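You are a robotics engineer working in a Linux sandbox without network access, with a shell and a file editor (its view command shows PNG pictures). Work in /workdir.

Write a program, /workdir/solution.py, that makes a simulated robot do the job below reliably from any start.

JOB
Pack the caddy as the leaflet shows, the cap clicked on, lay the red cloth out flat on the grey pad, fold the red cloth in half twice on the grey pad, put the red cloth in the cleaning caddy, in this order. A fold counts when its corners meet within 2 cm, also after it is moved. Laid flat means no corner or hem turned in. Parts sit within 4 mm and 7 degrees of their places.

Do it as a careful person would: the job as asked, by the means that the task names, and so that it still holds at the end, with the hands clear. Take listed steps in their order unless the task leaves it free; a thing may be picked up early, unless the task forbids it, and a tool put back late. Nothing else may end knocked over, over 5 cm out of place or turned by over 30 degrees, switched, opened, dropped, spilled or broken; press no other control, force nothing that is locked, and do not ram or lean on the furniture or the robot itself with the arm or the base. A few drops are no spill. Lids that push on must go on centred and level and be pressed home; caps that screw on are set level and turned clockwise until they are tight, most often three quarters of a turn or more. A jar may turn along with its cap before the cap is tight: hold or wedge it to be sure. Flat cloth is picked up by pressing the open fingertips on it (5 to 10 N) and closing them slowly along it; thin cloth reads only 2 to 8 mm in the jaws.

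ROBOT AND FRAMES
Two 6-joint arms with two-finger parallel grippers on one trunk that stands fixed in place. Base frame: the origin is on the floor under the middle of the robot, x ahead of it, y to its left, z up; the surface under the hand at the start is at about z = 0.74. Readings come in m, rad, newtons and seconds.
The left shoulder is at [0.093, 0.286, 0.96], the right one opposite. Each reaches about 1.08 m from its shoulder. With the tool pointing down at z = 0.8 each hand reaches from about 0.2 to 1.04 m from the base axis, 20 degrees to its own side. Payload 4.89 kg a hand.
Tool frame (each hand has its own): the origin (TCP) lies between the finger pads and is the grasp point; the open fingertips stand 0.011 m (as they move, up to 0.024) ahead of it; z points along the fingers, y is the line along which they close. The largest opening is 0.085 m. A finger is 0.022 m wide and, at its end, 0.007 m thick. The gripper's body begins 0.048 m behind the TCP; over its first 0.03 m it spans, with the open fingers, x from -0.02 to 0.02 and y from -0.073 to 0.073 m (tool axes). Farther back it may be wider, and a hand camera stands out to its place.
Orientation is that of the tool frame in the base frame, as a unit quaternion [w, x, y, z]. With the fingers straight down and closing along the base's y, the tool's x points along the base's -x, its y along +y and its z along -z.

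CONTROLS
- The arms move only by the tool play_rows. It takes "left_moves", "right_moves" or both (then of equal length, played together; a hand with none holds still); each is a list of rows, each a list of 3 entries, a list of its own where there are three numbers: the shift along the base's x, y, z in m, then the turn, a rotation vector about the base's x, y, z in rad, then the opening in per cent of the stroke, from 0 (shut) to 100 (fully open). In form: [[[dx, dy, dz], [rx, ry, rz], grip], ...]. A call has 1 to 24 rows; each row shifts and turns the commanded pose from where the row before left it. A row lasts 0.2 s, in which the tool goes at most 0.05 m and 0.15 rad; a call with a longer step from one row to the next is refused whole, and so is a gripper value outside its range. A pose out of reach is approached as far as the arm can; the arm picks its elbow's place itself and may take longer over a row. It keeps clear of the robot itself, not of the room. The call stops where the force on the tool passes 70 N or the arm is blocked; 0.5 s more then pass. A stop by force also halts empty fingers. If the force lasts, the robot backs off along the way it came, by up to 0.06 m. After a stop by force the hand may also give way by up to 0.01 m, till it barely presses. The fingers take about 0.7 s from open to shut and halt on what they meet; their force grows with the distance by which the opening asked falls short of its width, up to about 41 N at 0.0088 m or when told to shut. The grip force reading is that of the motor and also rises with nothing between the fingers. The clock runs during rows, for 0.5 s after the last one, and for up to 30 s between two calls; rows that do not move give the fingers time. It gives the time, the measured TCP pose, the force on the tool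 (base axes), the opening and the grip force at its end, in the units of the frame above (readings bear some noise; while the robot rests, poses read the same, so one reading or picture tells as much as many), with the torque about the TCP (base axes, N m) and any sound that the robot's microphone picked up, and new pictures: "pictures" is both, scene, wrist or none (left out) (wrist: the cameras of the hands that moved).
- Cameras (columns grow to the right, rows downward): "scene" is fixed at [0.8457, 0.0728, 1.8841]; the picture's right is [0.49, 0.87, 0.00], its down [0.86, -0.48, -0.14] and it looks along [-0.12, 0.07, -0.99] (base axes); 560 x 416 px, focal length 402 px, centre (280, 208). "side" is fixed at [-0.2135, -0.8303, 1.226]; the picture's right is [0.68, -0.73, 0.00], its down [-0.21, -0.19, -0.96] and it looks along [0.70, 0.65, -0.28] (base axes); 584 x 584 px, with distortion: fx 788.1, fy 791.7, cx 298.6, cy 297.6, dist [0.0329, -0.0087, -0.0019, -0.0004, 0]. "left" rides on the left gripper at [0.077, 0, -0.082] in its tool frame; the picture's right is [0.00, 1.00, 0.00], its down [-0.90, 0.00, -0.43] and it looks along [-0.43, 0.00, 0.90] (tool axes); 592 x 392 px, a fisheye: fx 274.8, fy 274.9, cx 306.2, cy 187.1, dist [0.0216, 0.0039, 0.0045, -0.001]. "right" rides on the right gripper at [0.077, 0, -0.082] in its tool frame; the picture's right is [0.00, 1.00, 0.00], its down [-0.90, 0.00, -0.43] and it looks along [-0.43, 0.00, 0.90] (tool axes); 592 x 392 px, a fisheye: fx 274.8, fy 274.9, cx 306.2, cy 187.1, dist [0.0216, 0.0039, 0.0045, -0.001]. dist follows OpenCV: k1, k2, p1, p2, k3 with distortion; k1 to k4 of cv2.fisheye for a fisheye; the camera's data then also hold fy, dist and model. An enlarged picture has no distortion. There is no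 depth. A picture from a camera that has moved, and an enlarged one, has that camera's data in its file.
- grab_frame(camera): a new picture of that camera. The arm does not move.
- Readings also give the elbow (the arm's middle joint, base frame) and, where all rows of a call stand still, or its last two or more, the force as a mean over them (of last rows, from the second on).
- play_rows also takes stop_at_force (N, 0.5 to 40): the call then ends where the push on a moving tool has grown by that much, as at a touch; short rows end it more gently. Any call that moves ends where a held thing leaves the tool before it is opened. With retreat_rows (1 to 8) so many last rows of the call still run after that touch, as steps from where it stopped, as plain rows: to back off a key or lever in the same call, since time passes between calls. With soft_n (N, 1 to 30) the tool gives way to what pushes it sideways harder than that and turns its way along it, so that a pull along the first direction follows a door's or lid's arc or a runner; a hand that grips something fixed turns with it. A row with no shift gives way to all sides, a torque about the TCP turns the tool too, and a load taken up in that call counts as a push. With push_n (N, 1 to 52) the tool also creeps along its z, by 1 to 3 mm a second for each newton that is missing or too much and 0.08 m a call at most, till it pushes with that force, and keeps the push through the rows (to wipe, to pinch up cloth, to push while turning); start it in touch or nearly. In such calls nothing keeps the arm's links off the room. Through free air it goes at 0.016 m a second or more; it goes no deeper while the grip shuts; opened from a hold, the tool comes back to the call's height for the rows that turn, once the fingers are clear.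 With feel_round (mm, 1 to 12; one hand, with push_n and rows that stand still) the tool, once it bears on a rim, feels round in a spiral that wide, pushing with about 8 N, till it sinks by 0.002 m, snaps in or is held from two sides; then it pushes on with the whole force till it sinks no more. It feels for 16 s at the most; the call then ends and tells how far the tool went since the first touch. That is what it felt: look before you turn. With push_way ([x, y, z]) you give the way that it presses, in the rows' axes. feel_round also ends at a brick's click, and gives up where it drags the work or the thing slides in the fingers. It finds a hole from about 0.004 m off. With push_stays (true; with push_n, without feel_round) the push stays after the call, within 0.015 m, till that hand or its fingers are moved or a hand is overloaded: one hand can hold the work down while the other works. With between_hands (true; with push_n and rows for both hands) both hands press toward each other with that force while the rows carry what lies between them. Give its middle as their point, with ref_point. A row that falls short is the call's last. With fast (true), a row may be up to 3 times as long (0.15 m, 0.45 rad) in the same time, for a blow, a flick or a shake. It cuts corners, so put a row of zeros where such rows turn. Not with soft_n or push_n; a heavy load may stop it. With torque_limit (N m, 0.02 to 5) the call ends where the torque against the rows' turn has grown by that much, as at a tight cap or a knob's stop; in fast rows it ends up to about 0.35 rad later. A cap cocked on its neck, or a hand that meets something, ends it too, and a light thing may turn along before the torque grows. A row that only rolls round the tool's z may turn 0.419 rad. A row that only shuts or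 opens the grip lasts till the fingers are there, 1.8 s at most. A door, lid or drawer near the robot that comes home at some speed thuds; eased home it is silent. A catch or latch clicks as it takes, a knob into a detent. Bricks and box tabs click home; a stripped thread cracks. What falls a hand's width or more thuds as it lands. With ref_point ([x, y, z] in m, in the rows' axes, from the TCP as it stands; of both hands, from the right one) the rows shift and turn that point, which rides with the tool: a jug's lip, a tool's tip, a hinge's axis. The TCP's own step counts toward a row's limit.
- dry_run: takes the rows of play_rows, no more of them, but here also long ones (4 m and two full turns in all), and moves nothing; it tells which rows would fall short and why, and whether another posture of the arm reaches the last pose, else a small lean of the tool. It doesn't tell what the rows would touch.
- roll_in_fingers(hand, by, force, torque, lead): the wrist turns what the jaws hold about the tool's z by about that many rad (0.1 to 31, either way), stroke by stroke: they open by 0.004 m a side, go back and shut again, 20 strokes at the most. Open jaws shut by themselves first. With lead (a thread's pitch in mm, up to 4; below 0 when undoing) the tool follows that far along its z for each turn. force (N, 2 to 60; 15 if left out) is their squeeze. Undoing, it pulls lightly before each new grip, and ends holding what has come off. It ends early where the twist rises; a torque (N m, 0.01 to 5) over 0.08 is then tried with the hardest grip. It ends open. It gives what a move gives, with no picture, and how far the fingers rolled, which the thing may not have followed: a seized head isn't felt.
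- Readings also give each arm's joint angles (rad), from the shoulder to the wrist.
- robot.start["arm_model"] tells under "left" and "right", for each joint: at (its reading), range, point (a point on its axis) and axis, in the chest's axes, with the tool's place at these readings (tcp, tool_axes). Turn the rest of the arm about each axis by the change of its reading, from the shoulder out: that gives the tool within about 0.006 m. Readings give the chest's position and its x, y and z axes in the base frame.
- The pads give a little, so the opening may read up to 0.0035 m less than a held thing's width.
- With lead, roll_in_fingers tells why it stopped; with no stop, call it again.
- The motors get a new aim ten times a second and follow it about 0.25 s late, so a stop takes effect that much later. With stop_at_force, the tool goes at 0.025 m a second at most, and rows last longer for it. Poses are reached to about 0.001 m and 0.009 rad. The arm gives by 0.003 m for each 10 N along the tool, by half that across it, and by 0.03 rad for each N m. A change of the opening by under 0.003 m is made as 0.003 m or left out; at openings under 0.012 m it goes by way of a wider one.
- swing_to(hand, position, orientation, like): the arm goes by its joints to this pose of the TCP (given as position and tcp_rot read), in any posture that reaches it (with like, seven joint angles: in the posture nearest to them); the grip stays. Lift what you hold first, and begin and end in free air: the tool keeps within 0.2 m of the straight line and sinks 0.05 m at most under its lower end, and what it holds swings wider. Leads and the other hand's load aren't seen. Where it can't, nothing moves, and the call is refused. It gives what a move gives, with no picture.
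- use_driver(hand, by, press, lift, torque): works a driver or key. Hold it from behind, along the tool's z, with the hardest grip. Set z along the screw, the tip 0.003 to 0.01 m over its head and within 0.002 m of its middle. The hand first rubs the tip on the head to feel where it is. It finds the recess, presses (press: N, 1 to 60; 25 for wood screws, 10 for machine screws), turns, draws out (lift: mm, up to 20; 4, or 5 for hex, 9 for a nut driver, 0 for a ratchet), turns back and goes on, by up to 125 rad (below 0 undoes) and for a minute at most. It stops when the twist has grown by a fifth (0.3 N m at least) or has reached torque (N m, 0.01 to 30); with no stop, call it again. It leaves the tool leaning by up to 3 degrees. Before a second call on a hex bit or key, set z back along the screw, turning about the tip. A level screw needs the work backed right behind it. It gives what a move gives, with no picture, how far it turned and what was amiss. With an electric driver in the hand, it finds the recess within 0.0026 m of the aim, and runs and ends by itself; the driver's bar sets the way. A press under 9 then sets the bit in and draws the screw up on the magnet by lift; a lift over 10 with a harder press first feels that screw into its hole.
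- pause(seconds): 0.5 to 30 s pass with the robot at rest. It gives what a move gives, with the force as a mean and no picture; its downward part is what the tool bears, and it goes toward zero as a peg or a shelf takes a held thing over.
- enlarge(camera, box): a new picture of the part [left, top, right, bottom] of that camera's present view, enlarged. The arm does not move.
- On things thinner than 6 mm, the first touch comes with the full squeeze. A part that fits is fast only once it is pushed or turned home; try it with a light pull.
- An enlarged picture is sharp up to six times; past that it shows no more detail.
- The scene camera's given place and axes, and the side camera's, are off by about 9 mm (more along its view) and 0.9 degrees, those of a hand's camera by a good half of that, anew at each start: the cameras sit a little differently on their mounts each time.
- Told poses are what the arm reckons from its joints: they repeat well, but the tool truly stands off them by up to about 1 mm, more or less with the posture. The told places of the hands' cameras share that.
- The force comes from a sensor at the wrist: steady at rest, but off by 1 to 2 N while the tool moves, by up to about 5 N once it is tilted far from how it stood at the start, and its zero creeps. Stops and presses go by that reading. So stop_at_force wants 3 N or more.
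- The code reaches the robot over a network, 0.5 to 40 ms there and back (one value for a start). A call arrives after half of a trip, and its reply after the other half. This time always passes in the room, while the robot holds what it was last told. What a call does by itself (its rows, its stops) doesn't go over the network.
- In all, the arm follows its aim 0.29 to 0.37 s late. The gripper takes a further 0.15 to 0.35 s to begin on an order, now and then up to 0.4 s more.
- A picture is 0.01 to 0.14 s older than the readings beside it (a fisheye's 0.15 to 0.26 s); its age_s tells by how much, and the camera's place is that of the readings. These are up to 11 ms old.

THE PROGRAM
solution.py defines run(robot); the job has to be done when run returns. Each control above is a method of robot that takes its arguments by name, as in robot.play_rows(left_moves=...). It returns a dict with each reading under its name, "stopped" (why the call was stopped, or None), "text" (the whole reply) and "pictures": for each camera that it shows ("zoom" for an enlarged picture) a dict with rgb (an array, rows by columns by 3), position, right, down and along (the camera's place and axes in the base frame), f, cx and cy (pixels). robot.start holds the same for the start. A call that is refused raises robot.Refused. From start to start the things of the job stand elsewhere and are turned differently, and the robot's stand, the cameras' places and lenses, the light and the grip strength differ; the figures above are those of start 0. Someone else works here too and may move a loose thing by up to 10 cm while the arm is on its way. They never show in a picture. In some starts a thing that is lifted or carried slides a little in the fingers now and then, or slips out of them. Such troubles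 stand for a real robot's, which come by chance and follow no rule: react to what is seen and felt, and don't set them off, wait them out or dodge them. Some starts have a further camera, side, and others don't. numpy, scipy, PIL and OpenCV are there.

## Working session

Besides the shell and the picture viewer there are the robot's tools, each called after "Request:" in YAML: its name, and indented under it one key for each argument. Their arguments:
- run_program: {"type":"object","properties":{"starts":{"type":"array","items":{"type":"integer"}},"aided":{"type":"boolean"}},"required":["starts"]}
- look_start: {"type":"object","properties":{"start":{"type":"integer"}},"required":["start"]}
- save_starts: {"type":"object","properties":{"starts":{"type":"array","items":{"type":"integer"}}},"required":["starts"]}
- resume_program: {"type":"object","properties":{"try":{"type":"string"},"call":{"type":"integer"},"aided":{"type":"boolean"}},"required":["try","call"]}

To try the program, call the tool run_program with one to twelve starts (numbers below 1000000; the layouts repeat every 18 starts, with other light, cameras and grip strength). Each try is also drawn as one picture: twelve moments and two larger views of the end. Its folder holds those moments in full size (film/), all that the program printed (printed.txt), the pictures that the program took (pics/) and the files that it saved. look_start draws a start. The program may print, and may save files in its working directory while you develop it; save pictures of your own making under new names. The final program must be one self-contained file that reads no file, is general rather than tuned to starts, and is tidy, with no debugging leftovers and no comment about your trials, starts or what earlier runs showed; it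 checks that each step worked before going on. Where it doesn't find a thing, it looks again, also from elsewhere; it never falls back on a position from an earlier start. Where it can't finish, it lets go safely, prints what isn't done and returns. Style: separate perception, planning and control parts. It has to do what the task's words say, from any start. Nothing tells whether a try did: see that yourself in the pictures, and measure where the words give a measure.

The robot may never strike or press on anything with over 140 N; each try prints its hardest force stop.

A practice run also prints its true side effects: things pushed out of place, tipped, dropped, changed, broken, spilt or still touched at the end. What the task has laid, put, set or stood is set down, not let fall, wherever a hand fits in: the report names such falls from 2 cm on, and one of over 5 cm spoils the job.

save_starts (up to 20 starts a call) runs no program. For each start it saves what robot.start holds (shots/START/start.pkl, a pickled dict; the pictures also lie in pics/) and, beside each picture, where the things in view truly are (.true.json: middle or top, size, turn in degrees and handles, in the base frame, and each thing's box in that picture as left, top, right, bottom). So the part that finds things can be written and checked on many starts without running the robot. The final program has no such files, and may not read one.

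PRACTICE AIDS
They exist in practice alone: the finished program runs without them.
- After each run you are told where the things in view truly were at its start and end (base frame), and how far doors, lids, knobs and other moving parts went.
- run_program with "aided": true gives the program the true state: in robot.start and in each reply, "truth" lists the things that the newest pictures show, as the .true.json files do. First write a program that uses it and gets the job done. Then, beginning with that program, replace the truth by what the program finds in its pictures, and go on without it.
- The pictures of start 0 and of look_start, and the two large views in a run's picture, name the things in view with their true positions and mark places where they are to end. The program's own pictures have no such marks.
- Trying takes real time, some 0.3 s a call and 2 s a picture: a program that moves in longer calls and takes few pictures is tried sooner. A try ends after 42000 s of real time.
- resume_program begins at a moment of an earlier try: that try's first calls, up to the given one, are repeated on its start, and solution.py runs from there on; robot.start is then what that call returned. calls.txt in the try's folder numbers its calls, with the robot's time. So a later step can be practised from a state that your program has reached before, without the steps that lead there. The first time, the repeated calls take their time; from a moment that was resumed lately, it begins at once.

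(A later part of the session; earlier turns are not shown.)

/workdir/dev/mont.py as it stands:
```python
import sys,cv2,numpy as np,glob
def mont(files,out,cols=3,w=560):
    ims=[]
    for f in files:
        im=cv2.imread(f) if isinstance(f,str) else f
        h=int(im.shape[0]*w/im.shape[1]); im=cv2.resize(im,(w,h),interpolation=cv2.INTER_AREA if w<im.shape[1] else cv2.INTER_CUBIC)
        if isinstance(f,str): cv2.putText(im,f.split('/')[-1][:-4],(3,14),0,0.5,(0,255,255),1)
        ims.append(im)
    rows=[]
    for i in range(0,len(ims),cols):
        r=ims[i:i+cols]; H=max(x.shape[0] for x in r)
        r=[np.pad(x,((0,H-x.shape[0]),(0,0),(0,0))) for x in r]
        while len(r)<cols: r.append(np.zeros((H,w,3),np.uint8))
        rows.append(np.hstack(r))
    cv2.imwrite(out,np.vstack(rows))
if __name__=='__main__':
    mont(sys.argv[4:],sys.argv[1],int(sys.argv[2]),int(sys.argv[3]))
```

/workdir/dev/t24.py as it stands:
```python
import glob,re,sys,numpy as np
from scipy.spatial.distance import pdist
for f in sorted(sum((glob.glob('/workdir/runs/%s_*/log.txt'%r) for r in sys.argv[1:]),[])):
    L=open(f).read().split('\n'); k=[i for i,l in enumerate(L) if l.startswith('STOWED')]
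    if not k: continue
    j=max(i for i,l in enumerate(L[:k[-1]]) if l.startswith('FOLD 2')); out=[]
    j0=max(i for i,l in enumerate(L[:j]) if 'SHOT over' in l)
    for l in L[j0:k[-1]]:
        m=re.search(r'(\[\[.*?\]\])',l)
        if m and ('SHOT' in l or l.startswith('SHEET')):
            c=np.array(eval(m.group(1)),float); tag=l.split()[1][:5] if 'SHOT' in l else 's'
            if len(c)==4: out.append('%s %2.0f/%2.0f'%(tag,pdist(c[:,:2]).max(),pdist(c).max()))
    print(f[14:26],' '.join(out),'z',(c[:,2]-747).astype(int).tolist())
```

Request:
resume_program:
  try: "056_start121"
  call: 353
  aided: true

```text
start 121: the program ran to its end; ended at 755 s after 52 calls; force stops 0; side effects: none; picture: runs/057_start121/film.png
truly, at the start (base frame, m): mister bottle middle [0.846, 0.19, 0.803], turned -123.0 degrees; felt eraser middle [0.95, 0.264, 0.782], turned 72.0 degrees; dusting brush middle [0.652, 0.276, 0.748], turned 16.0 degrees; mister cap middle [0.962, 0.385, 0.756], turned 24.0 degrees; red cloth middle [0.777, 0.235, 0.761], its own corners [[0.769, 0.342, 0.743], [0.82, 0.262, 0.749], [0.714, 0.131, 0.745], [0.745, 0.286, 0.745]], 23% lying open; grey pad top [0.78, -0.035, 0.744], turned -90.0 degrees; cleaning caddy top [0.739, -0.345, 0.746], turned -90.0 degrees; cleaning caddy middle [0.77, -0.345, 0.761], turned -90.0 degrees
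truly, at the end (base frame, m): mister bottle middle [0.875, -0.277, 0.811], turned -60.0 degrees; felt eraser middle [0.876, -0.348, 0.79], turned -90.0 degrees; dusting brush middle [0.875, -0.417, 0.816], turned 90.0 degrees; mister cap middle [0.875, -0.277, 0.864], turned 36.0 degrees; red cloth middle [0.735, -0.348, 0.754], its own corners [[0.685, -0.424, 0.747], [0.686, -0.424, 0.749], [0.662, -0.419, 0.747], [0.666, -0.419, 0.749]], 24% lying open; grey pad top [0.78, -0.035, 0.744], turned -90.0 degrees; cleaning caddy top [0.738, -0.345, 0.746], turned -90.0 degrees
```

```bash
cd /workdir/dev; cp ../solution.py /tmp/test_solution.py; cp ../v/solution_056.py ../solution.py; python3 t24.py 057; cut -c1-200 ../runs/057_start121/log.txt | grep -v -E "^  (spot|caddy)|overview"; ls ../runs/057_start121; python3 mont.py ../v/a.png 4 420 ../runs/057_start121/tip*.png
```

```text
SHEET 1  area 0.238 true 0.25 [[647, 114, 745], [648, 114, 747], [650, 116, 750], [652, 121, 747]] hems ['140/125', '149/119', '134/109', '148/101'] t689 real 1353
  QUAD [[760, -47], [793, 89], [651, 122], [613, -12]] len [140. 146. 138. 151.] blunt [2. 6. 2. 3.] ragged 7
FOLD 2 pairs 01 2 12 4 23 6 30 9 02 6 13 8
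  SHOT over 0.25 [[647, 114, 745], [648, 114, 747], [650, 116, 750], [652, 121, 747]] 0.767 ['l gap 22.4 gf 0', 'r gap 22.4 gf 0']
    t695.3 19  l [0.7983 0.0161 0.7992] gap 70.4 gf 0 F [-0.1  1.2 -0.2]  
    t697.4 3 {'stop_at_force': 5.0} l [0.7966 0.0158 0.7636] gap 70.4 gf 0 F [-0.4 -0.2 -0.2]  
    t699.2 6 {'push_n': 3.0} l [0.7968 0.0158 0.7597] gap 70.4 gf 1 F [-1.6  1.2  3.8]  
  press left F 3.8 off -28 z 0.7440
    t703.1 16  l [0.7215 0.0448 0.7598] gap 70.7 gf 1 F [1.5 0.1 3.6]  
  SHOT shoved 0.24 [[571, 107, 727], [572, 107, 730], [568, 109, 741], [569, 115, 739]] 0.767 ['l gap 70.7 gf 1', 'r gap 22.4 gf 0']
    t705.1 1  l [0.729  0.046  0.7605] gap 70.4 gf 0 F [-0.5  0.5 -0.1]  
    t706.0 1  l [0.7296 0.0456 0.8025] gap 70.4 gf 0 F [0.3 0.8 0.7]  
    t710.0 16  l [0.4491 0.4999 1.0504] gap 70.4 gf 0 F [-0.7  0.5 -0.2]  
SHEET 2  area 0.189 true 0.24 [[571, 107, 728], [572, 107, 730], [568, 109, 741], [570, 115, 740]] hems ['139/121', '133/107', '117/100', '122/61'] t711 real 1391
  QUAD [[710, -25], [713, 115], [594, 117], [594, -23]] len [141. 119. 139. 116.] blunt [2. 6. 0. 0.] ragged 7
  jut 0.026283062728614387 skew -1.1098775483525918
    t717.2 30  r [ 0.5493 -0.0005  0.8433] gap 50.3 gf 0 F [0.1 1.5 2.3]  
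    t719.0 30  r [0.5114 0.0714 0.7365] gap 50.3 gf 0 F [0.6 2.1 2.7]  
    t721.8 5 {'stop_at_force': 6.0} r [0.564  0.0698 0.738 ] gap 50.3 gf 0 F [0.6 1.8 2.6]  
    t727.0 14  r [0.5635 0.0704 0.7439] gap 13.6 gf 0 F [0.3 2.  2.8]  
    t729.5 1  r [0.563  0.0695 0.7436] gap 4.1 gf 42 F [0.1 2.3 4.9]  
    t730.4 1  r [0.563  0.0695 0.7436] gap 4.1 gf 42 F [-0.2  2.2  5.1]  
  PINCHED ['r gap 4.1 gf 42']
  SHOT clamp 0.25 [[568, 105, 738], [567, 105, 740], [571, 126, 736], [567, 123, 744]] 0.769 ['l gap 70.4 gf 0', 'r gap 4.1 gf 42']
    t737.0 28  r [ 0.7073 -0.1226  0.9145] gap 4.1 gf 42 F [-0.5  0.4 -0.1]  
    t738.5 28  r [ 0.7205 -0.1977  0.9167] gap 4.1 gf 42 F [-0.4  0.4  0.2]  
  SHOT ferry 0.08 [[686, -201, 914], [686, -199, 914], [666, -209, 908], [666, -193, 911]] 0.914 ['l gap 70.4 gf 0', 'r gap 4.1 gf 42']
  tracked 0.88 err [-2.4 -0.6  0.9] yaw -0.4/-90.0
    t744.2 19  r [ 0.7189 -0.4094  0.7756] gap 4.1 gf 42 F [-0.2  0.5  2.2]  
  SHOT down 0.22 [[684, -412, 770], [684, -410, 771], [662, -412, 766], [667, -411, 770]] 0.78 ['l gap 70.4 gf 0', 'r gap 4.1 gf 42']
    t746.9 5  r [ 0.7185 -0.4104  0.7794] gap 22.1 gf 0 F [-0.5 -1.7 -0.3]  
    t748.8 6  r [ 0.7182 -0.4272  0.8001] gap 22.1 gf 0 F [-0.4 -1.9 -0.5]  
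    t749.6 1  r [ 0.7183 -0.4274  0.8403] gap 22.1 gf 0 F [ 0.  -1.8 -0.4]  
    t752.3 10  r [ 0.4501 -0.5003  1.0504] gap 22.1 gf 0 F [-0.3  0.  -0.3]  
SHEET 3  area 0.242 true 0.24 [[685, -424, 747], [686, -424, 749], [662, -419, 747], [666, -419, 749]] hems ['147/123', '127/109', '150/106', '145/92'] t753 real 1553
  QUAD [[806, -414], [797, -265], [663, -275], [658, -429]] len [149. 134. 154. 148.] blunt [ 5.  6.  1. 10.] ragged 7
  SHOT stowed 0.24 [[685, -424, 747], [686, -424, 749], [662, -419, 747], [666, -419, 749]] 0.775 ['l gap 70.4 gf 0', 'r gap 22.1 gf 0']
STOWED pairs 01 2 12 25 23 4 30 20 02 24 13 21
CHECKPOINT stowed t 755.0 pics 12 real 1554
calls.txt
cp.pkl
cp_stowed.pkl
film
film.png
log.txt
pics
printed.txt
sheet01.pkl
sheet01.png
sheet02.pkl
sheet02.png
sheet03.pkl
sheet03.png
solution.py
tip01_001_side_over.png
tip01_002_side_shoved.png
tip02_003_r_open.png
tip02_004_r_combed.png
tip02_005_side_clamp.png
tip02_006_side_ferry.png
tip02_007_side_down.png
tip03_008_side_stowed.pngTraceback (most recent call last):
  File "/workdir/dev/t24.py", line 7, in <module>
    j0=max(i for i,l in enumerate(L[:j]) if 'SHOT over' in l)
ValueError: max() iterable argument is empty
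```

View /workdir/v/a.png

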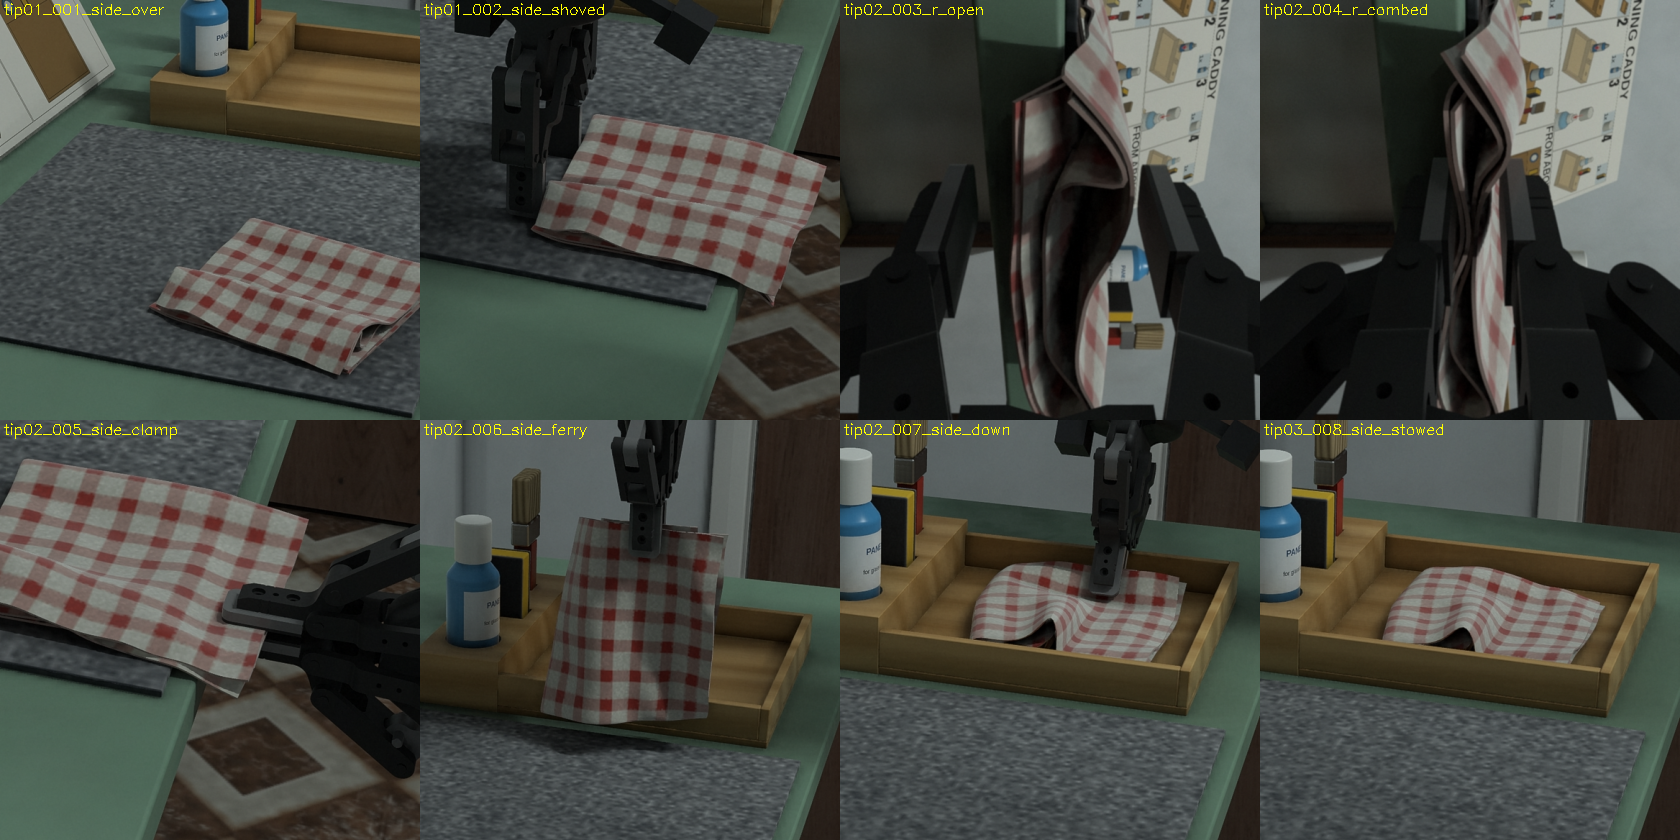

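```bash
cd /workdir; cmp solution.py v/solution_056.py && echo same; ls; ls dev | head -100; wc -l solution.py
```

```text
same
dev
pics
runs
shots
solution.py
start0
v
b1.py
b2.py
b3.py
b_a.py
b_p.py
b_q.py
b_r.py
b_s.py
b_st.py
b_x1.py
b_y1.py
build.py
c1.py
clean.py
dbg.py
e1.py
e2.py
e21.py
e3.py
e4.py
e5.py
e6.py
e7.py
e8.py
e9.py
ed.py
f1.py
f2.py
fake.py
fake2.py
fake_stow.py
fakebody.py
grid.py
lib.py
mk.py
mkcp.py
mont.py
rr.py
see.sh
seq.py
show.sh
src
t1.py
t10.py
t11.py
t12.py
t13.py
t14.py
t15.py
t16.py
t17.py
t18.py
t19.py
t2.py
t20.py
t21.py
t22.py
t23.py
t24.py
t3.py
t4.py
t5.py
t6.py
t7.py
t8.py
t9.py
t_bot.py
t_brush.py
t_cal.py
t_cloth.py
t_col.py
t_data.py
t_elbow.py
t_end.py
t_felt.py
t_flat.py
t_folds.py
t_heap.py
t_heaps.py
t_held.py
t_hem.py
t_inhand.py
t_inhand2.py
t_lay.py
t_meas.py
t_parts.py
t_plan.py
t_prop.py
t_rake.py
t_sheet.py
tools.py
undef.py
v_.py
var.py
x_cloth.py
3266 solution.py
```

```bash
cd /workdir/dev; cat src/60_holds*; cat b_st.py; cat t23.py
```

```text
# ======================================================================================
# Planning: pinches of the cloth, and the ways along which it is carried
# ======================================================================================

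PINCH_GAP, PINCH_HOVER = 0.042, 0.04
CLAMP_GAP, CLAMP_RUN, COMB, SHOVE_GAP = 0.05, 0.05, 0.055, 0.07
# The doubled cloth: how far its hems lie behind the fingers, its skew, and how far a corner juts out.
FLAP, SKEW, OVERHANG = 0.132, 0.31, 0.028
# The second fold: how high the spine and the corners rise, and how steeply the corners come down.
SPINE_RISE, CORNER_RISE, CORNER_PITCH = 0.098, 0.117, 0.7
# How far the upper corners are laid past the lower hems and short of their end, as they shift on being stowed.
LEAD = np.array([0.006, 0.002])
# The folded cloth: how far it is shoved over the table's edge, and how far off its middle it is clamped.
JUT, OFF_MIDDLE = 0.024, 0.022


class Hold:
    """Where a hand's shut fingertips are, the hand's yaw, and its tilt as a rotation vector.

    draw is how far the hand goes along its closing line while the jaws shut on the cloth.
    """

    def __init__(self, point, yaw, tilt=(0.0, 0.0, 0.0), draw=0.0):
        self.p, self.yaw, self.tilt, self.draw = np.array(point, float), yaw, np.array(tilt, float), draw

    @classmethod
    def of(cls, pose):
        axis = np.cross(-UP, pose.R[:, 2])
        tilt = unit(axis) * math.atan2(np.linalg.norm(axis), -pose.R[2, 2])
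        hold = cls(pose.p, bearing(-(turn(-tilt) @ pose.R)[:, 0]), tilt)
        return hold.shifted(pose.p - hold.pose().p)

    @property
    def line(self):
        return heading(self.yaw + math.pi / 2)

    def at(self, point):
        return Hold(point, self.yaw, self.tilt, self.draw)

    def shifted(self, shift):
        return self.at(self.p + shift)

    def tilted(self, tilt):
        return Hold(self.p, self.yaw, self.tilt + tilt, self.draw)

    def opened(self):
        return self.shifted(-self.draw * self.line)

    def toward(self, other, part):
        return Hold(self.p + part * (other.p - self.p), self.yaw + part * (other.yaw - self.yaw),
                    self.tilt + part * (other.tilt - self.tilt), other.draw)

    def pose(self, gap=0.0):
        """The tool's pose, with the lowest edge of its fingertips at the hold's height."""
        R = turn(self.tilt) @ tool_axes(self.yaw)
        dip = 0.009 * abs(R[2, 0]) + (gap / 2 + 0.003) * abs(R[2, 1])
        return Pose(self.p - finger_reach(gap) * R[:, 2] + dip * UP, R)


def shifted(holds, shift):
    return {hand: hold.shifted(shift) for hand, hold in holds.items()}


def middle_of(holds):
    return np.mean([hold.p for hold in holds.values()], axis=0)


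def inward(holds):
    """For each hand the level direction toward the other; none for a hand that works alone."""
    return {hand: unit(at_height(middle_of(holds) - hold.p, 0.0)) for hand, hold in holds.items()}


def spanned(holds, span):
    """Two holds, this far apart about their middle."""
    return {h: holds[h].at(middle_of(holds) - span / 2 * way) for h, way in inward(holds).items()}


def course(start, end, count, rise=1.0):
    """Holds from start to end, two hands as if joined by a rod; a rise over 1 changes height late."""
    first, last = middle_of(start), middle_of(end)

    def hold(hand, t):
        a, b = (start[hand].p - first)[:2], (end[hand].p - last)[:2]
        arm = (1 - t) * np.linalg.norm(a) + t * np.linalg.norm(b)
        point = first + t * (last - first) + arm * heading(bearing(a) + t * wrap(bearing(b) - bearing(a)))
        return start[hand].toward(end[hand], t).at(at_height(point, start[hand].toward(end[hand], t ** rise).p[2]))

    return [{hand: hold(hand, t) for hand in start} for t in np.arange(1, count + 1) / count]


class Pinch:
    """Where the open fingers are set, the heading along which they close, and what that costs.

    sides tells which way the hand may face: to the left (1) or right (-1) of that heading.
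    """

    def __init__(self, point, line, cost=0.0, sides=(1, -1)):
        self.p, self.line, self.cost, self.sides = point, line, cost, sides


class Grab:
    """One or two places by which to lift the cloth, each with the pinches that would do there.

    The cloth lies toward body from them; unseen is how much of the held hem may lie beyond them unseen.
    A pinch leaves a pleat, which falls open if it is let go over the table's edge: that is to drape.
    """

    def __init__(self, places, body, hem=None, drape=False):
        self.places, self.body, self.hem, self.drape = places, body, hem, drape
        self.unseen = max(CLOTH_SIDE - hem.length, 0.0) if hem else 0.0


def hem_grab(sheet, hem):
    """Holds near the ends of a hem, best with the fingers closing across it."""
    places = []
    for start, end in ((0.0, 1.0), (hem.length, -1.0)):
        spots = [hem.at(start + end * run) for run in (0.03, 0.04, 0.05)]
        point, out = next((spot for spot in spots if sheet.depth([spot[0] - 0.05 * spot[1]])[0] > 0.0), spots[-1])
        places.append([Pinch(point - inset * out, bearing(out) + end * skew, cost)
                       for inset, skew, cost in ((0.029, 0.0, 0.0), (0.029, math.pi / 4, 3.0),
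                                                 (0.032, -math.pi / 4, 4.0), (0.016, math.pi / 2, 5.0))])
    return Grab(places, np.cross(UP, unit(places[1][0].p - places[0][0].p)), hem,
                hem.length > 0.22 and sheet.share > 0.38)


def tip_grab(sheet, tips):
    """Holds just inside tips of the outline, with both fingers on the cloth; None if there is no room."""
    middle, places = sheet.outline.mean(0), []
    for tip in tips:
        inside = unit(np.mean([p for p in sheet.outline if np.linalg.norm(p - tip) < 0.06], axis=0) - tip)
        pinches = [Pinch(tip + inset * inside, bearing(inside) + skew, 40 * inset)
                   for inset in (0.03, 0.04, 0.055) for skew in np.array([0, 2, 1, -1]) * math.pi / 4]
        places.append([pinch for pinch in pinches if sheet.depth(
            pinch.p + np.outer([0.025, 0.0, -0.025], heading(pinch.line))).min() > 0.002][:5])
    body = np.cross(UP, unit(tips[-1] - tips[0]))
    return Grab(places, body * math.copysign(1.0, body @ (middle - tips[0]))) if all(places) else None


class Opener:
    """Chooses by what to lift the cloth so that it opens, from how it lies and what the last lifts gave.

    Hems that face the favoured way come first; a corner that is known to lie on top comes before all.
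    """

    def __init__(self, favoured=np.zeros(3), corner=None):
        self.favoured, self.corner = favoured, corner
        self.shunned, self.spent, self.by_ends = None, 0.0, False
        self.best, self.stalls, self.changes = 0.0, 0, 0

    def fresh(self, hem):
        """Whether this is more than the piece of hem by which the cloth has just been laid."""
        return hem.length > self.spent or hem.at(hem.length / 2)[1][0] > -0.8

    def promise(self, hem, quad):
        """Of cloth that is all but flat, and so has a quad, the hems at its bluntest corners promise most."""
        if quad:
            return np.square(quad.blunt) @ (cdist(quad.corners, hem.line).min(1) < 0.09)
        return hem.merit + 0.6 * hem.length + 0.11 * hem.at(hem.length / 2)[1] @ self.favoured

    def grabs(self, sheet, quad):
        """By a long hem, the cloth's two ends, a short hem or one corner."""
        hems = sorted(filter(self.fresh, sheet.hems()), key=lambda hem: -self.promise(hem, quad))
        long = [hem for hem in hems if hem.merit > 0.08 and hem.length > 0.16]
        short = [hem for hem in hems if hem not in long and hem.merit > 0.055 and hem.length > 0.12]
        tips = sheet.tips(self.shunned)
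        grabs = [tip_grab(sheet, [tip]) for tip in tips
                 if self.corner is not None and np.linalg.norm(tip - self.corner) < 0.05]
        grabs += [hem_grab(sheet, hem) for hem in long]
        grabs += [tip_grab(sheet, sheet.ends())] if sheet.share < (0.4 if self.by_ends else 0.7) else []
        grabs += [hem_grab(sheet, hem) for hem in short]
        grabs = list(filter(None, grabs + [tip_grab(sheet, [tip]) for tip in tips[:2]]))
        first = self.change(sheet.share, len(long if quad else grabs))
        return grabs[first:] + grabs[:first]

    def change(self, share, count):
        """Which of so many grabs comes first: the best, but after three lifts without gain another one in turn."""
        self.stalls = self.stalls + 1 if share < self.best + 0.03 else 0
        self.best = max(self.best, share)
        if self.stalls < 3 or count < 2:
            return 0
        self.best, self.stalls, self.changes = 0.0, 0, self.changes + 1
        return 1 + (self.changes - 1) % (count - 1)

    def note(self, grab, holds, doubled):
        """Takes in where the hands have laid the cloth down by a grab, and which of them held it doubled."""
        span = np.ptp([hold.p[1] for hold in holds.values()])
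        self.corner, self.favoured, self.spent = None, np.zeros(3), span + 0.1 if span < 0.19 else 0.0
        self.by_ends = len(holds) == 2 and not grab.hem
        if len(holds) == 1:
            self.shunned, self.best, self.stalls = middle_of(holds), 0.0, 0
        elif len(doubled) == 1:
            self.favoured = inward(holds)[doubled[0]]


class Carry:
    """A plan for the cloth: the holds at which it is pinched and let go, and the way it is laid."""

    def __init__(self, cost, start, end, way):
        self.cost, self.start, self.end, self.way = cost, start, end, way

    def hanging(self, holds, back, height):
        """Upright holds this far short of the given ones, and this much higher."""
        return {h: hold.shifted(height * UP - back * self.way).tilted(-hold.tilt) for h, hold in holds.items()}

    def aloft(self, holds, height=0.335):
        """The holds from which the whole hanging cloth is laid."""
        return self.hanging(holds, 0.31, height)

    def leaning(self, holds, angle):
        """The holds with the wrists ahead of the fingertips by this angle."""
        return {h: hold.tilted(angle * np.cross(UP, self.way)) for h, hold in holds.items()}


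class ClothPlanner:
    """Finds postures in which the hands hold the cloth, clear of the room and of each other."""

    def __init__(self, arms, room):
        self.arms, self.room = arms, room
        self.boxes = Boxes(room.boxes(cloth=False) + [room.slab(-0.015)])

    def options(self, hand, hold, level):
        """(cost, hold, balls) for each lean that the hand can take; level keeps both fingertips down."""
        arm, options = self.arms[hand], []
        axes = [(0.0, hold.line)] + ([] if level else [(1.5, heading(hold.yaw))])
        for (cost, axis), lean in itertools.product(axes, np.arange(-0.72, 0.73, 0.09)):
            leaning = hold.tilted(lean * axis)
            shut, wide = leaning.pose(), leaning.opened().pose(PINCH_GAP)
            if arm.reaches(shut, 0.012) and arm.reaches(wide.raised(PINCH_HOVER), 0.008):
                free = self.boxes.gap(arm.balls(wide, PINCH_GAP))
                if free > 0.004:
                    options.append((cost + 3 * lean ** 2 + 40 * max(0.015 - free, 0.0), leaning,
                                    arm.balls(shut, 0.02)))
        return sorted(options, key=lambda option: option[0])

    @staticmethod
    def together(options):
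        """The cheapest of the hands' options that leave room for each other: its cost and holds."""
        for choice in sorted(itertools.product(*options.values()), key=lambda c: sum(o[0] for o in c)):
            if len(choice) == 1 or ball_gap(choice[0][2], choice[1][2]) > 0.012:
                return sum(o[0] for o in choice), {h: o[1] for h, o in zip(options, choice)}
        return np.inf, None

    def carries(self, pinches, motion, way, cost=0.0):
        """The cheapest ways to pinch the cloth and to let it go after a motion, which is a Pose."""
        swing, choices = bearing(motion.R[:, 0]), {}
        steady = (inward({hand: options[0] for hand, options in pinches.items()}) if len(pinches) > 1
                  else dict.fromkeys(pinches, -way @ motion.R))
        for hand in pinches:
            arm, choices[hand] = self.arms[hand], []
            for pinch, side in ((pinch, side) for pinch in pinches[hand] for side in pinch.sides):
                start = Hold(pinch.p, pinch.line + side * math.pi / 2)
                start.draw = PINCH_GAP / 2 * start.line @ steady[hand]
                start.p += start.draw * start.line
                end = Hold(motion.apply(start.p), start.yaw + swing, draw=start.draw)
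                roll = arm.roll(start.pose()) - swing + wrap(arm.outward(end.p) - arm.outward(start.p))
                if abs(roll) < arm.roll_limit - 0.3:
                    first, last = (self.options(hand, hold, hold is start) for hold in (start, end))
                    if first and last:
                        choices[hand].append((pinch.cost + first[0][0] + last[0][0], pinch.cost, first, last))
        carries = []
        for choice in sorted(itertools.product(*choices.values()), key=lambda c: sum(o[0] for o in c)):
            if len(carries) > 2 and sum(o[0] for o in choice) > min(c.cost for c in carries) - cost:
                break
            a, start = self.together({h: o[2] for h, o in zip(choices, choice)})
            b, end = self.together({h: o[3] for h, o in zip(choices, choice)}) if start else (a, None)
            if end:
                carries.append(Carry(cost + a + b + sum(o[1] for o in choice), start, end, way))
        return carries

    def feasible(self, carries, steps):
        """The cheapest carry for which the hands can follow the holds that steps(carry) gives."""
        return next((carry for carry in sorted(carries, key=lambda c: c.cost)[:12]
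                     if all(map(self.allows, steps(carry)))), None)

    def allows(self, holds, gap=0.0):
        try:
            return bool(self.poses(holds, gap))
        except Trouble:
            return False

    def spreading(self, grab):
        """How to lift the cloth by a grab and lay it toward the robot, with the same face up if possible."""
        pad, points = self.room.pad, np.array([place[0].p for place in grab.places])
        goal = pad.apply([-0.13 - min(grab.unseen / 4, 0.025), 0.005 + min(grab.unseen / 2, 0.055), 0.002])
        way = -pad.R[:, 0]
        for body in (grab.body, -grab.body):
            swing = wrap(bearing(-way) - bearing(body))
            if abs(swing) < 2.0:
                R = turn(UP * swing)
                order = 1 if (R @ (points[0] - points[1])) @ pad.R[:, 1] > 0 else -1
                carry = self.feasible(
                    self.carries(dict(zip(HANDS, grab.places[::order])), Pose(goal - R @ points.mean(0), R), way),
                    lambda c: course(c.start, c.aloft(c.end), 10, 0.5) + course(c.aloft(c.end), c.end, 6)
                    + [self.beyond_brink(c.end, 0.035)])
                if carry:
< truncated lines 296-308 >
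...r behind the table's near edge a point lies."""
        return self.room.pad.inverse().apply(point)[0] + self.room.brink

    def sliding(self, quad, edge):
        """The holds by which the shut fingertips draw the cloth, by this edge, to the pad's middle."""
        out, sheet = quad.outs[edge], quad.sheet
        now = Pose(at_height(quad.midpoint(edge), self.room.pad.p[2]), turn(UP * bearing(out)))
        breadth = now.inverse().apply(sheet.outline)[:, 1]
        goal = self.room.pad @ Pose(np.zeros(3), turn(UP * edge * math.pi / 2))
        motion = goal @ Pose([CLOTH_SIDE / 2, -(breadth.min() + breadth.max()) / 2, 0.0]) @ now.inverse()
        points = []
        for side in (1, -1):
            line = now.apply([[-0.022 - run, side * (quad.lengths[edge] / 2 - 0.035 - run / 2), 0.0]
                              for run in np.arange(0.0, 0.1, 0.005)])
            points.append(line[np.argmax(sheet.depth(line) > 0.016)])
        points.sort(key=lambda point: -point[1] - 0.3 * point[0])
        for order, yaw in itertools.product((1, -1), (0.0, 0.6, -0.6, 1.5)):
            start = {h: Hold(point, SIDES[h] * yaw) for h, point in zip(HANDS, points[::order])}
            end = {h: Hold(motion.apply(hold.p), hold.yaw + bearing(motion.R[:, 0])) for h, hold in start.items()}
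            steps = [start] + course(start, end, 14)
            if all(map(self.allows, steps)):
                return steps
        raise Trouble("the hands have no room to slide the cloth")

    def hauling(self, grab):
        """How one hand lifts the cloth by a grab and trails it over the pad."""
        carries, pinches = [], grab.places[0]
        for hand, cost in (("left", 0.0), ("right", 1.0)):
            carries += self.carries({hand: pinches}, Pose(np.zeros(3)), np.zeros(3), cost)
        return self.feasible(carries, lambda c: self.trailing(c.start))

    def trailing(self, holds):
        """The holds by which one hand takes the cloth aloft and lays it across the pad."""
        pad, (hand, hold), arms = self.room.pad, next(iter(holds.items())), self.arms
        last = pad.apply([-0.06, 0.27 if hand == "left" else 0.2, 0.006])
        first = pad.apply([0.05, -0.08, 0.42])
        high, end = ({hand: Hold(point, hold.yaw + arms[hand].outward(point) - arms[hand].outward(hold.p))}
                     for point in (first, last))
        up = {hand: hold.shifted(0.2 * UP).tilted(-hold.tilt)}
        return course(holds, up, 7) + course(up, high, 12, 0.6) + course(high, high, 2) + course(high, end, 22)

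    def folding(self, quad, keeper):
        """How to lift the cloth by its middle line and lay it doubled, its spine away from the robot.

        It is laid askew, so that its corners on the keeper's side jut out over the table's edge.
        """
        pad, side, carries = self.room.pad, SIDES[keeper], []
        way = pad.R @ heading(side * SKEW)
        corner = pad.apply([-self.room.brink - OVERHANG, side * 0.132, 0.006])
        goal = corner + FLAP * way - side * CLOTH_SIDE / 2 * np.cross(UP, way)
        for edge in range(4):
            ends = np.array([quad.midpoint((edge + 1) % 4), quad.midpoint((edge - 1) % 4)])
            middle, out = ends.mean(0), np.cross(unit(ends[0] - ends[1]), UP)
            pinches = {hand: [Pinch(end - 0.017 * unit(end - middle), bearing(out),
                                    sides=(-side,) if hand == keeper else (1, -1))]
                       for hand, end in zip(HANDS, ends)}
            swing = wrap(bearing(way) - bearing(out))
            if abs(swing) < 2.0:
                R = turn(UP * swing)
                carries += self.carries(pinches, Pose(goal - R @ middle, R), way, abs(swing))
        return self.feasible(carries, lambda c: self.doubling(c, c.start)
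                             + [shifted(c.leaning(c.end, 0.5), 0.05 * way)])

    def doubling(self, carry, holds):
        """The holds by which the pinched middle line rises, goes back and draws its flaps over the table's edge."""
        up = {h: hold.shifted(0.165 * UP).tilted(-hold.tilt) for h, hold in carry.start.items()}
        back = shifted(self.beyond_brink(carry.end, 0.045, carry.way), 0.16 * UP)
        low, end = shifted(back, -0.125 * UP), carry.leaning(carry.end, 0.5)
        over = carry.leaning(shifted(low, 0.14 * carry.way - 0.012 * UP), 0.5)
        return (course(holds, up, 8) + course(up, back, 14) + course(back, low, 7)
                + course(low, over, 10) + course(over, end, 8))

    def clamping(self, hand, point, way, side):
        """The hold that takes a jutting hem by its faces, on the line through a point and along the way.

        It is as level as the arm allows, and its fingertips all but meet the table's flank;
        its camera is on the right (side 1) or left (-1).
        """
        ahead, arm = self.room.pad.R[:, 0], self.arms[hand]
        clear = 0.002 + 0.011 * abs(np.cross(ahead, way)[2])
        point = at_height(point - (self.inside(point) + clear) / (way @ ahead) * way, self.room.pad.p[2] - 0.003)
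        for dip in np.arange(0.0, 0.51, 0.05):
            hold = Hold(point, bearing(way) + side * math.pi / 2, (math.pi / 2 - dip) * np.cross(way, UP))
            if all(arm.reaches(hold.shifted(-back * way - 0.006 * UP).pose(), 0.006) for back in (0.0, CLAMP_RUN)):
                return hold
        raise Trouble("the %s hand does not reach the cloth's hem" % hand)

    def combing(self, hand, point, way, side):
        """The stages of clamping a drooping corner: the lower finger rises beside it and runs along the table."""
        hold, ahead = self.clamping(hand, point, way, side), self.room.pad.R[:, 0]
        square = self.clamping(hand, hold.p, ahead, side)
        aside = square.shifted(side * COMB * np.cross(ahead, UP))
        return [(0, aside.shifted(-0.031 * UP), CLAMP_GAP), (7, aside.shifted(-0.01 * UP), 0.024),
                (12, square.shifted(-0.006 * UP), 0.024), (4, hold.shifted(-0.007 * UP), 0.014), (1, hold, 0.0)]

    def scooping(self, hand, point, way, side):
        """The stages of clamping a drooping hem: the lower finger draws back as it rises, and straightens it."""
        hold = self.clamping(hand, point, way, side)
        return [(rows, hold.shifted(-back * way - down * UP), gap) for rows, back, down, gap in (
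            (0, 0.0045, 0.031, CLAMP_GAP), (7, 0.009, 0.012, 0.024), (4, 0.001, 0.008, 0.024),
            (3, 0.0, 0.007, 0.014), (1, 0.0, 0.0, 0.0))]

    @staticmethod
    def staged(stages):
        """The poses and openings that lead through these stages."""
        steps = [stages[0][1:]]
        for (_, first, wide), (rows, last, narrow) in zip(stages, stages[1:]):
            steps += [(first.toward(last, t), wide + t * (narrow - wide)) for t in np.arange(1, rows + 1) / rows]
        return [hold.pose(gap) for hold, gap in steps], [gap for _, gap in steps]

    def turning_over(self, holds, keeper, middle, way):
        """The holds by which one end of the doubled cloth goes over the line through middle along way.

        It rises slack, so as not to drag the other end, and comes down less so.
        """
        steps, across = [], np.cross(UP, way)
        for part in np.arange(1, 29) / 28:
            side = math.cos(math.pi * part) * 0.4 + (1 - 2 * part) * 0.6
            height = 1 - side ** 1.1 if side > 0 else (1 - (-side) ** 1.4) ** 0.75
            steps.append({})
            for hand, hold in holds.items():
                rise, roll, pitch = (SPINE_RISE, 1, 0.0) if hand == keeper else (CORNER_RISE, -1, CORNER_PITCH)
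                arm, landing = (hold.p - middle) @ across, self.room.pad.p[2] + 0.01 - hold.p[2]
                steps[-1][hand] = Hold(hold.p + arm * (side - 1) * across + (rise * height + part * landing) * UP,
                                       hold.yaw + SIDES[keeper] * roll * part * math.pi,
                                       hold.tilt + pitch * max(2 * part - 1, 0.0) * across)
        return steps

    @staticmethod
    def steered(steps, motion):
        """The steps, bent more and more till they end where this motion takes their last holds."""
        shifts = {hand: motion.apply(hold.p) - hold.p for hand, hold in steps[-1].items()}
        return [{hand: hold.shifted(min(1.5 * (i + 1) / len(steps), 1.0) * shifts[hand])
                 for hand, hold in holds.items()} for i, holds in enumerate(steps)]

    def wringing(self, quad, corner):
        """The holds by which one hand draws the flat cloth away from under the other's shut fingertips.

        Those stay just over the cloth, so that a corner that is turned in passes under them and unrolls.
        """
        tip, lack = at_height(quad.corners[corner], self.room.pad.p[2]), quad.tucked[corner] + 0.003
        out = unit(quad.outs[corner] + quad.outs[corner - 1])
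        still, grip = tip - (0.026 + 1.2 * lack) * out + 0.0035 * UP, tip - 0.35 * out
        order = 1 if out @ self.room.pad.R[:, 1] > 0 else -1
        for hands, yaw in itertools.product((HANDS[::order], HANDS[::-order]), (0.0, 0.6, -0.6, 1.5)):
            start = {hands[0]: Hold(still, wrap(bearing(out) + math.pi / 2, math.pi)),
                     hands[1]: Hold(grip, SIDES[hands[1]] * yaw)}
            end = {**start, hands[1]: start[hands[1]].shifted(-(0.02 + 1.4 * lack) * out)}
            steps = [start] + [{h: start[h].toward(end[h], t) for h in hands} for t in np.arange(1, 13) / 12]
            if all(map(self.allows, steps + [shifted(start, PINCH_HOVER * UP), shifted(end, PINCH_HOVER * UP)])):
                return hands, steps
        raise Trouble("the hands have no room to smooth the cloth")

    def shoving(self, quad, grip, way, jut):
        """A hand, and the holds by which its open fingers shove the folded cloth from behind.

        The cloth turns in line with the way, and the grip point of its hems comes to jut out this far.
        """
        pad, out = self.room.pad, quad.outs[0]
        swing, mean = turn(UP * (bearing(way) - bearing(out))), unit(out + way)
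        middle = quad.midpoint(0) - CLOTH_SIDE / 4 * out
        back = at_height(quad.midpoint(0) + 0.011 * out, pad.p[2])
        run = (self.inside(middle + swing @ (grip - middle)) + jut) / (mean @ pad.R[:, 0])
        goal = middle + swing @ (back - middle) - run * mean
        for hand, lean in itertools.product(HANDS, (0.0, 0.15, 0.3)):
            start, end = ({hand: Hold(point, bearing(facing), lean * np.cross(facing, UP))}
                          for point, facing in ((back + 0.01 * out, out), (goal, way)))
            if self.arms[hand].reaches(start[hand].pose(SHOVE_GAP)) and self.allows(start, SHOVE_GAP):
                return hand, [start] + course(start, end, 14)
        raise Trouble("the hands have no room to shove the folded cloth")

    def stowing(self, hold, aside):
        """The Carry that lays the folded cloth, clamped this far left of its near hem's middle, in the tray."""
        caddy = self.room.caddy
        way = -caddy.R[:, 1]
        end = caddy.apply(Caddy.TRAY_MIDDLE) + 0.052 * way + 0.8 * aside * np.cross(way, UP) + 0.006 * UP
        swing = wrap(bearing(-way) - bearing(hold.pose().R[:, 2]))
        return Carry(0.0, {"right": hold}, {"right": Hold(end, hold.yaw + swing, 0.55 * np.cross(UP, way))}, way)

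    @staticmethod
    def ferrying(carry):
        """The holds by which the folded cloth is peeled off the pad and goes over to the caddy."""
        up = {h: hold.shifted(0.145 * UP + 0.09 * hold.pose().R[:, 2]).tilted(-0.9 * hold.tilt)
              for h, hold in carry.start.items()}
        return course(carry.start, up, 14, 0.8) + course(up, carry.hanging(carry.end, 0.2, 0.14), 14)

    @staticmethod
    def bedding(carry, holds):
        """The holds by which the hanging folded cloth is drawn over the caddy's wall into the tray."""
        low = carry.hanging(carry.end, 0.165, 0.1)
        inside = carry.leaning(carry.hanging(carry.end, 0.07, 0.045), 0.55)
        return course(holds, low, 4) + course(low, inside, 8) + course(inside, carry.end, 7)

    def poses(self, holds, gap=0.0):
        """Poses for these holds, leaning as little more as reach and room demand."""
        for apart in np.arange(0.0, 0.7, 0.06):
            poses = {}
            for (hand, hold), way in zip(holds.items(), inward(holds).values()):
                arm = self.arms[hand]
                outward = np.cross(heading(arm.outward(hold.p)), UP)
                leaning = (hold.tilted(apart * np.cross(UP, -way) + lean * outward).pose(gap)
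                           for lean in np.arange(0.0, 1.2, 0.03))
                poses[hand] = next((pose for pose in leaning if arm.reaches(pose, 0.005)), None)
                if poses[hand] is None:
                    raise Trouble("the %s hand does not reach where the cloth has to go" % hand)
            balls = [self.arms[h].balls(pose, gap) for h, pose in poses.items()]
            if min(map(self.boxes.gap, balls)) < 0.002:
                break
            if len(balls) == 1 or ball_gap(*balls) > 0.008:
                return poses
        raise Trouble("the hands have no room to carry the cloth")

    def path(self, steps, gaps=0.0):
        """For each hand, the poses for a list of holds."""
        poses = [self.poses(holds, gap) for holds, gap in zip(steps, np.broadcast_to(gaps, len(steps)))]
        return {hand: [step[hand] for step in poses] for hand in poses[0]}
def body(rig, room, survey):
    room.caddy = room.pad @ Pose([-0.01, -0.31, -0.004])
    f = Folder(rig, room, survey)
    keeper = HANDS[int(room.pad.p[1] < -0.02)]
    quad = Quad(f.inspect()); log('FOLD 2', corner_spread(rig)); shot(rig, 'over')
    f.stow(quad, -SIDES[keeper])
import numpy as np
from scipy.spatial.distance import pdist
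C={120:[[0.671,-0.417,0.757],[0.68,-0.412,0.769],[0.673,-0.418,0.747],[0.674,-0.417,0.749]],
121:[[0.685,-0.424,0.747],[0.685,-0.424,0.749],[0.662,-0.419,0.747],[0.666,-0.419,0.749]],
122:[[0.798,-0.323,0.747],[0.798,-0.319,0.765],[0.801,-0.325,0.759],[0.801,-0.324,0.752]],
123:[[0.681,-0.523,0.747],[0.682,-0.522,0.749],[0.682,-0.522,0.753],[0.686,-0.522,0.754]],
124:[[0.67,-0.419,0.752],[0.678,-0.421,0.747],[0.668,-0.419,0.755],[0.671,-0.42,0.753]],
125:[[0.72,-0.426,0.747],[0.717,-0.42,0.762],[0.719,-0.423,0.757],[0.714,-0.42,0.758]],
126:[[0.805,-0.366,0.753],[0.807,-0.373,0.752],[0.81,-0.372,0.747],[0.803,-0.369,0.769]],
127:[[0.677,-0.521,0.748],[0.683,-0.524,0.755],[0.681,-0.53,0.752],[0.679,-0.521,0.75]],
128:[[0.672,-0.419,0.747],[0.674,-0.42,0.755],[0.674,-0.425,0.751],[0.669,-0.42,0.749]],
129:[[0.675,-0.425,0.758],[0.672,-0.421,0.758],[0.672,-0.424,0.747],[0.67,-0.422,0.757]],
130:[[0.809,-0.373,0.752],[0.807,-0.371,0.755],[0.81,-0.369,0.747],[0.812,-0.374,0.751]],
131:[[0.721,-0.472,0.748],[0.728,-0.473,0.747],[0.721,-0.47,0.753],[0.722,-0.473,0.75]]}
for k,c in C.items():
    c=np.array(c)*1000; print(k,'widest pair: in space %.1f, from above %.1f mm'%(pdist(c).max(),pdist(c[:,:2]).max()))
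```

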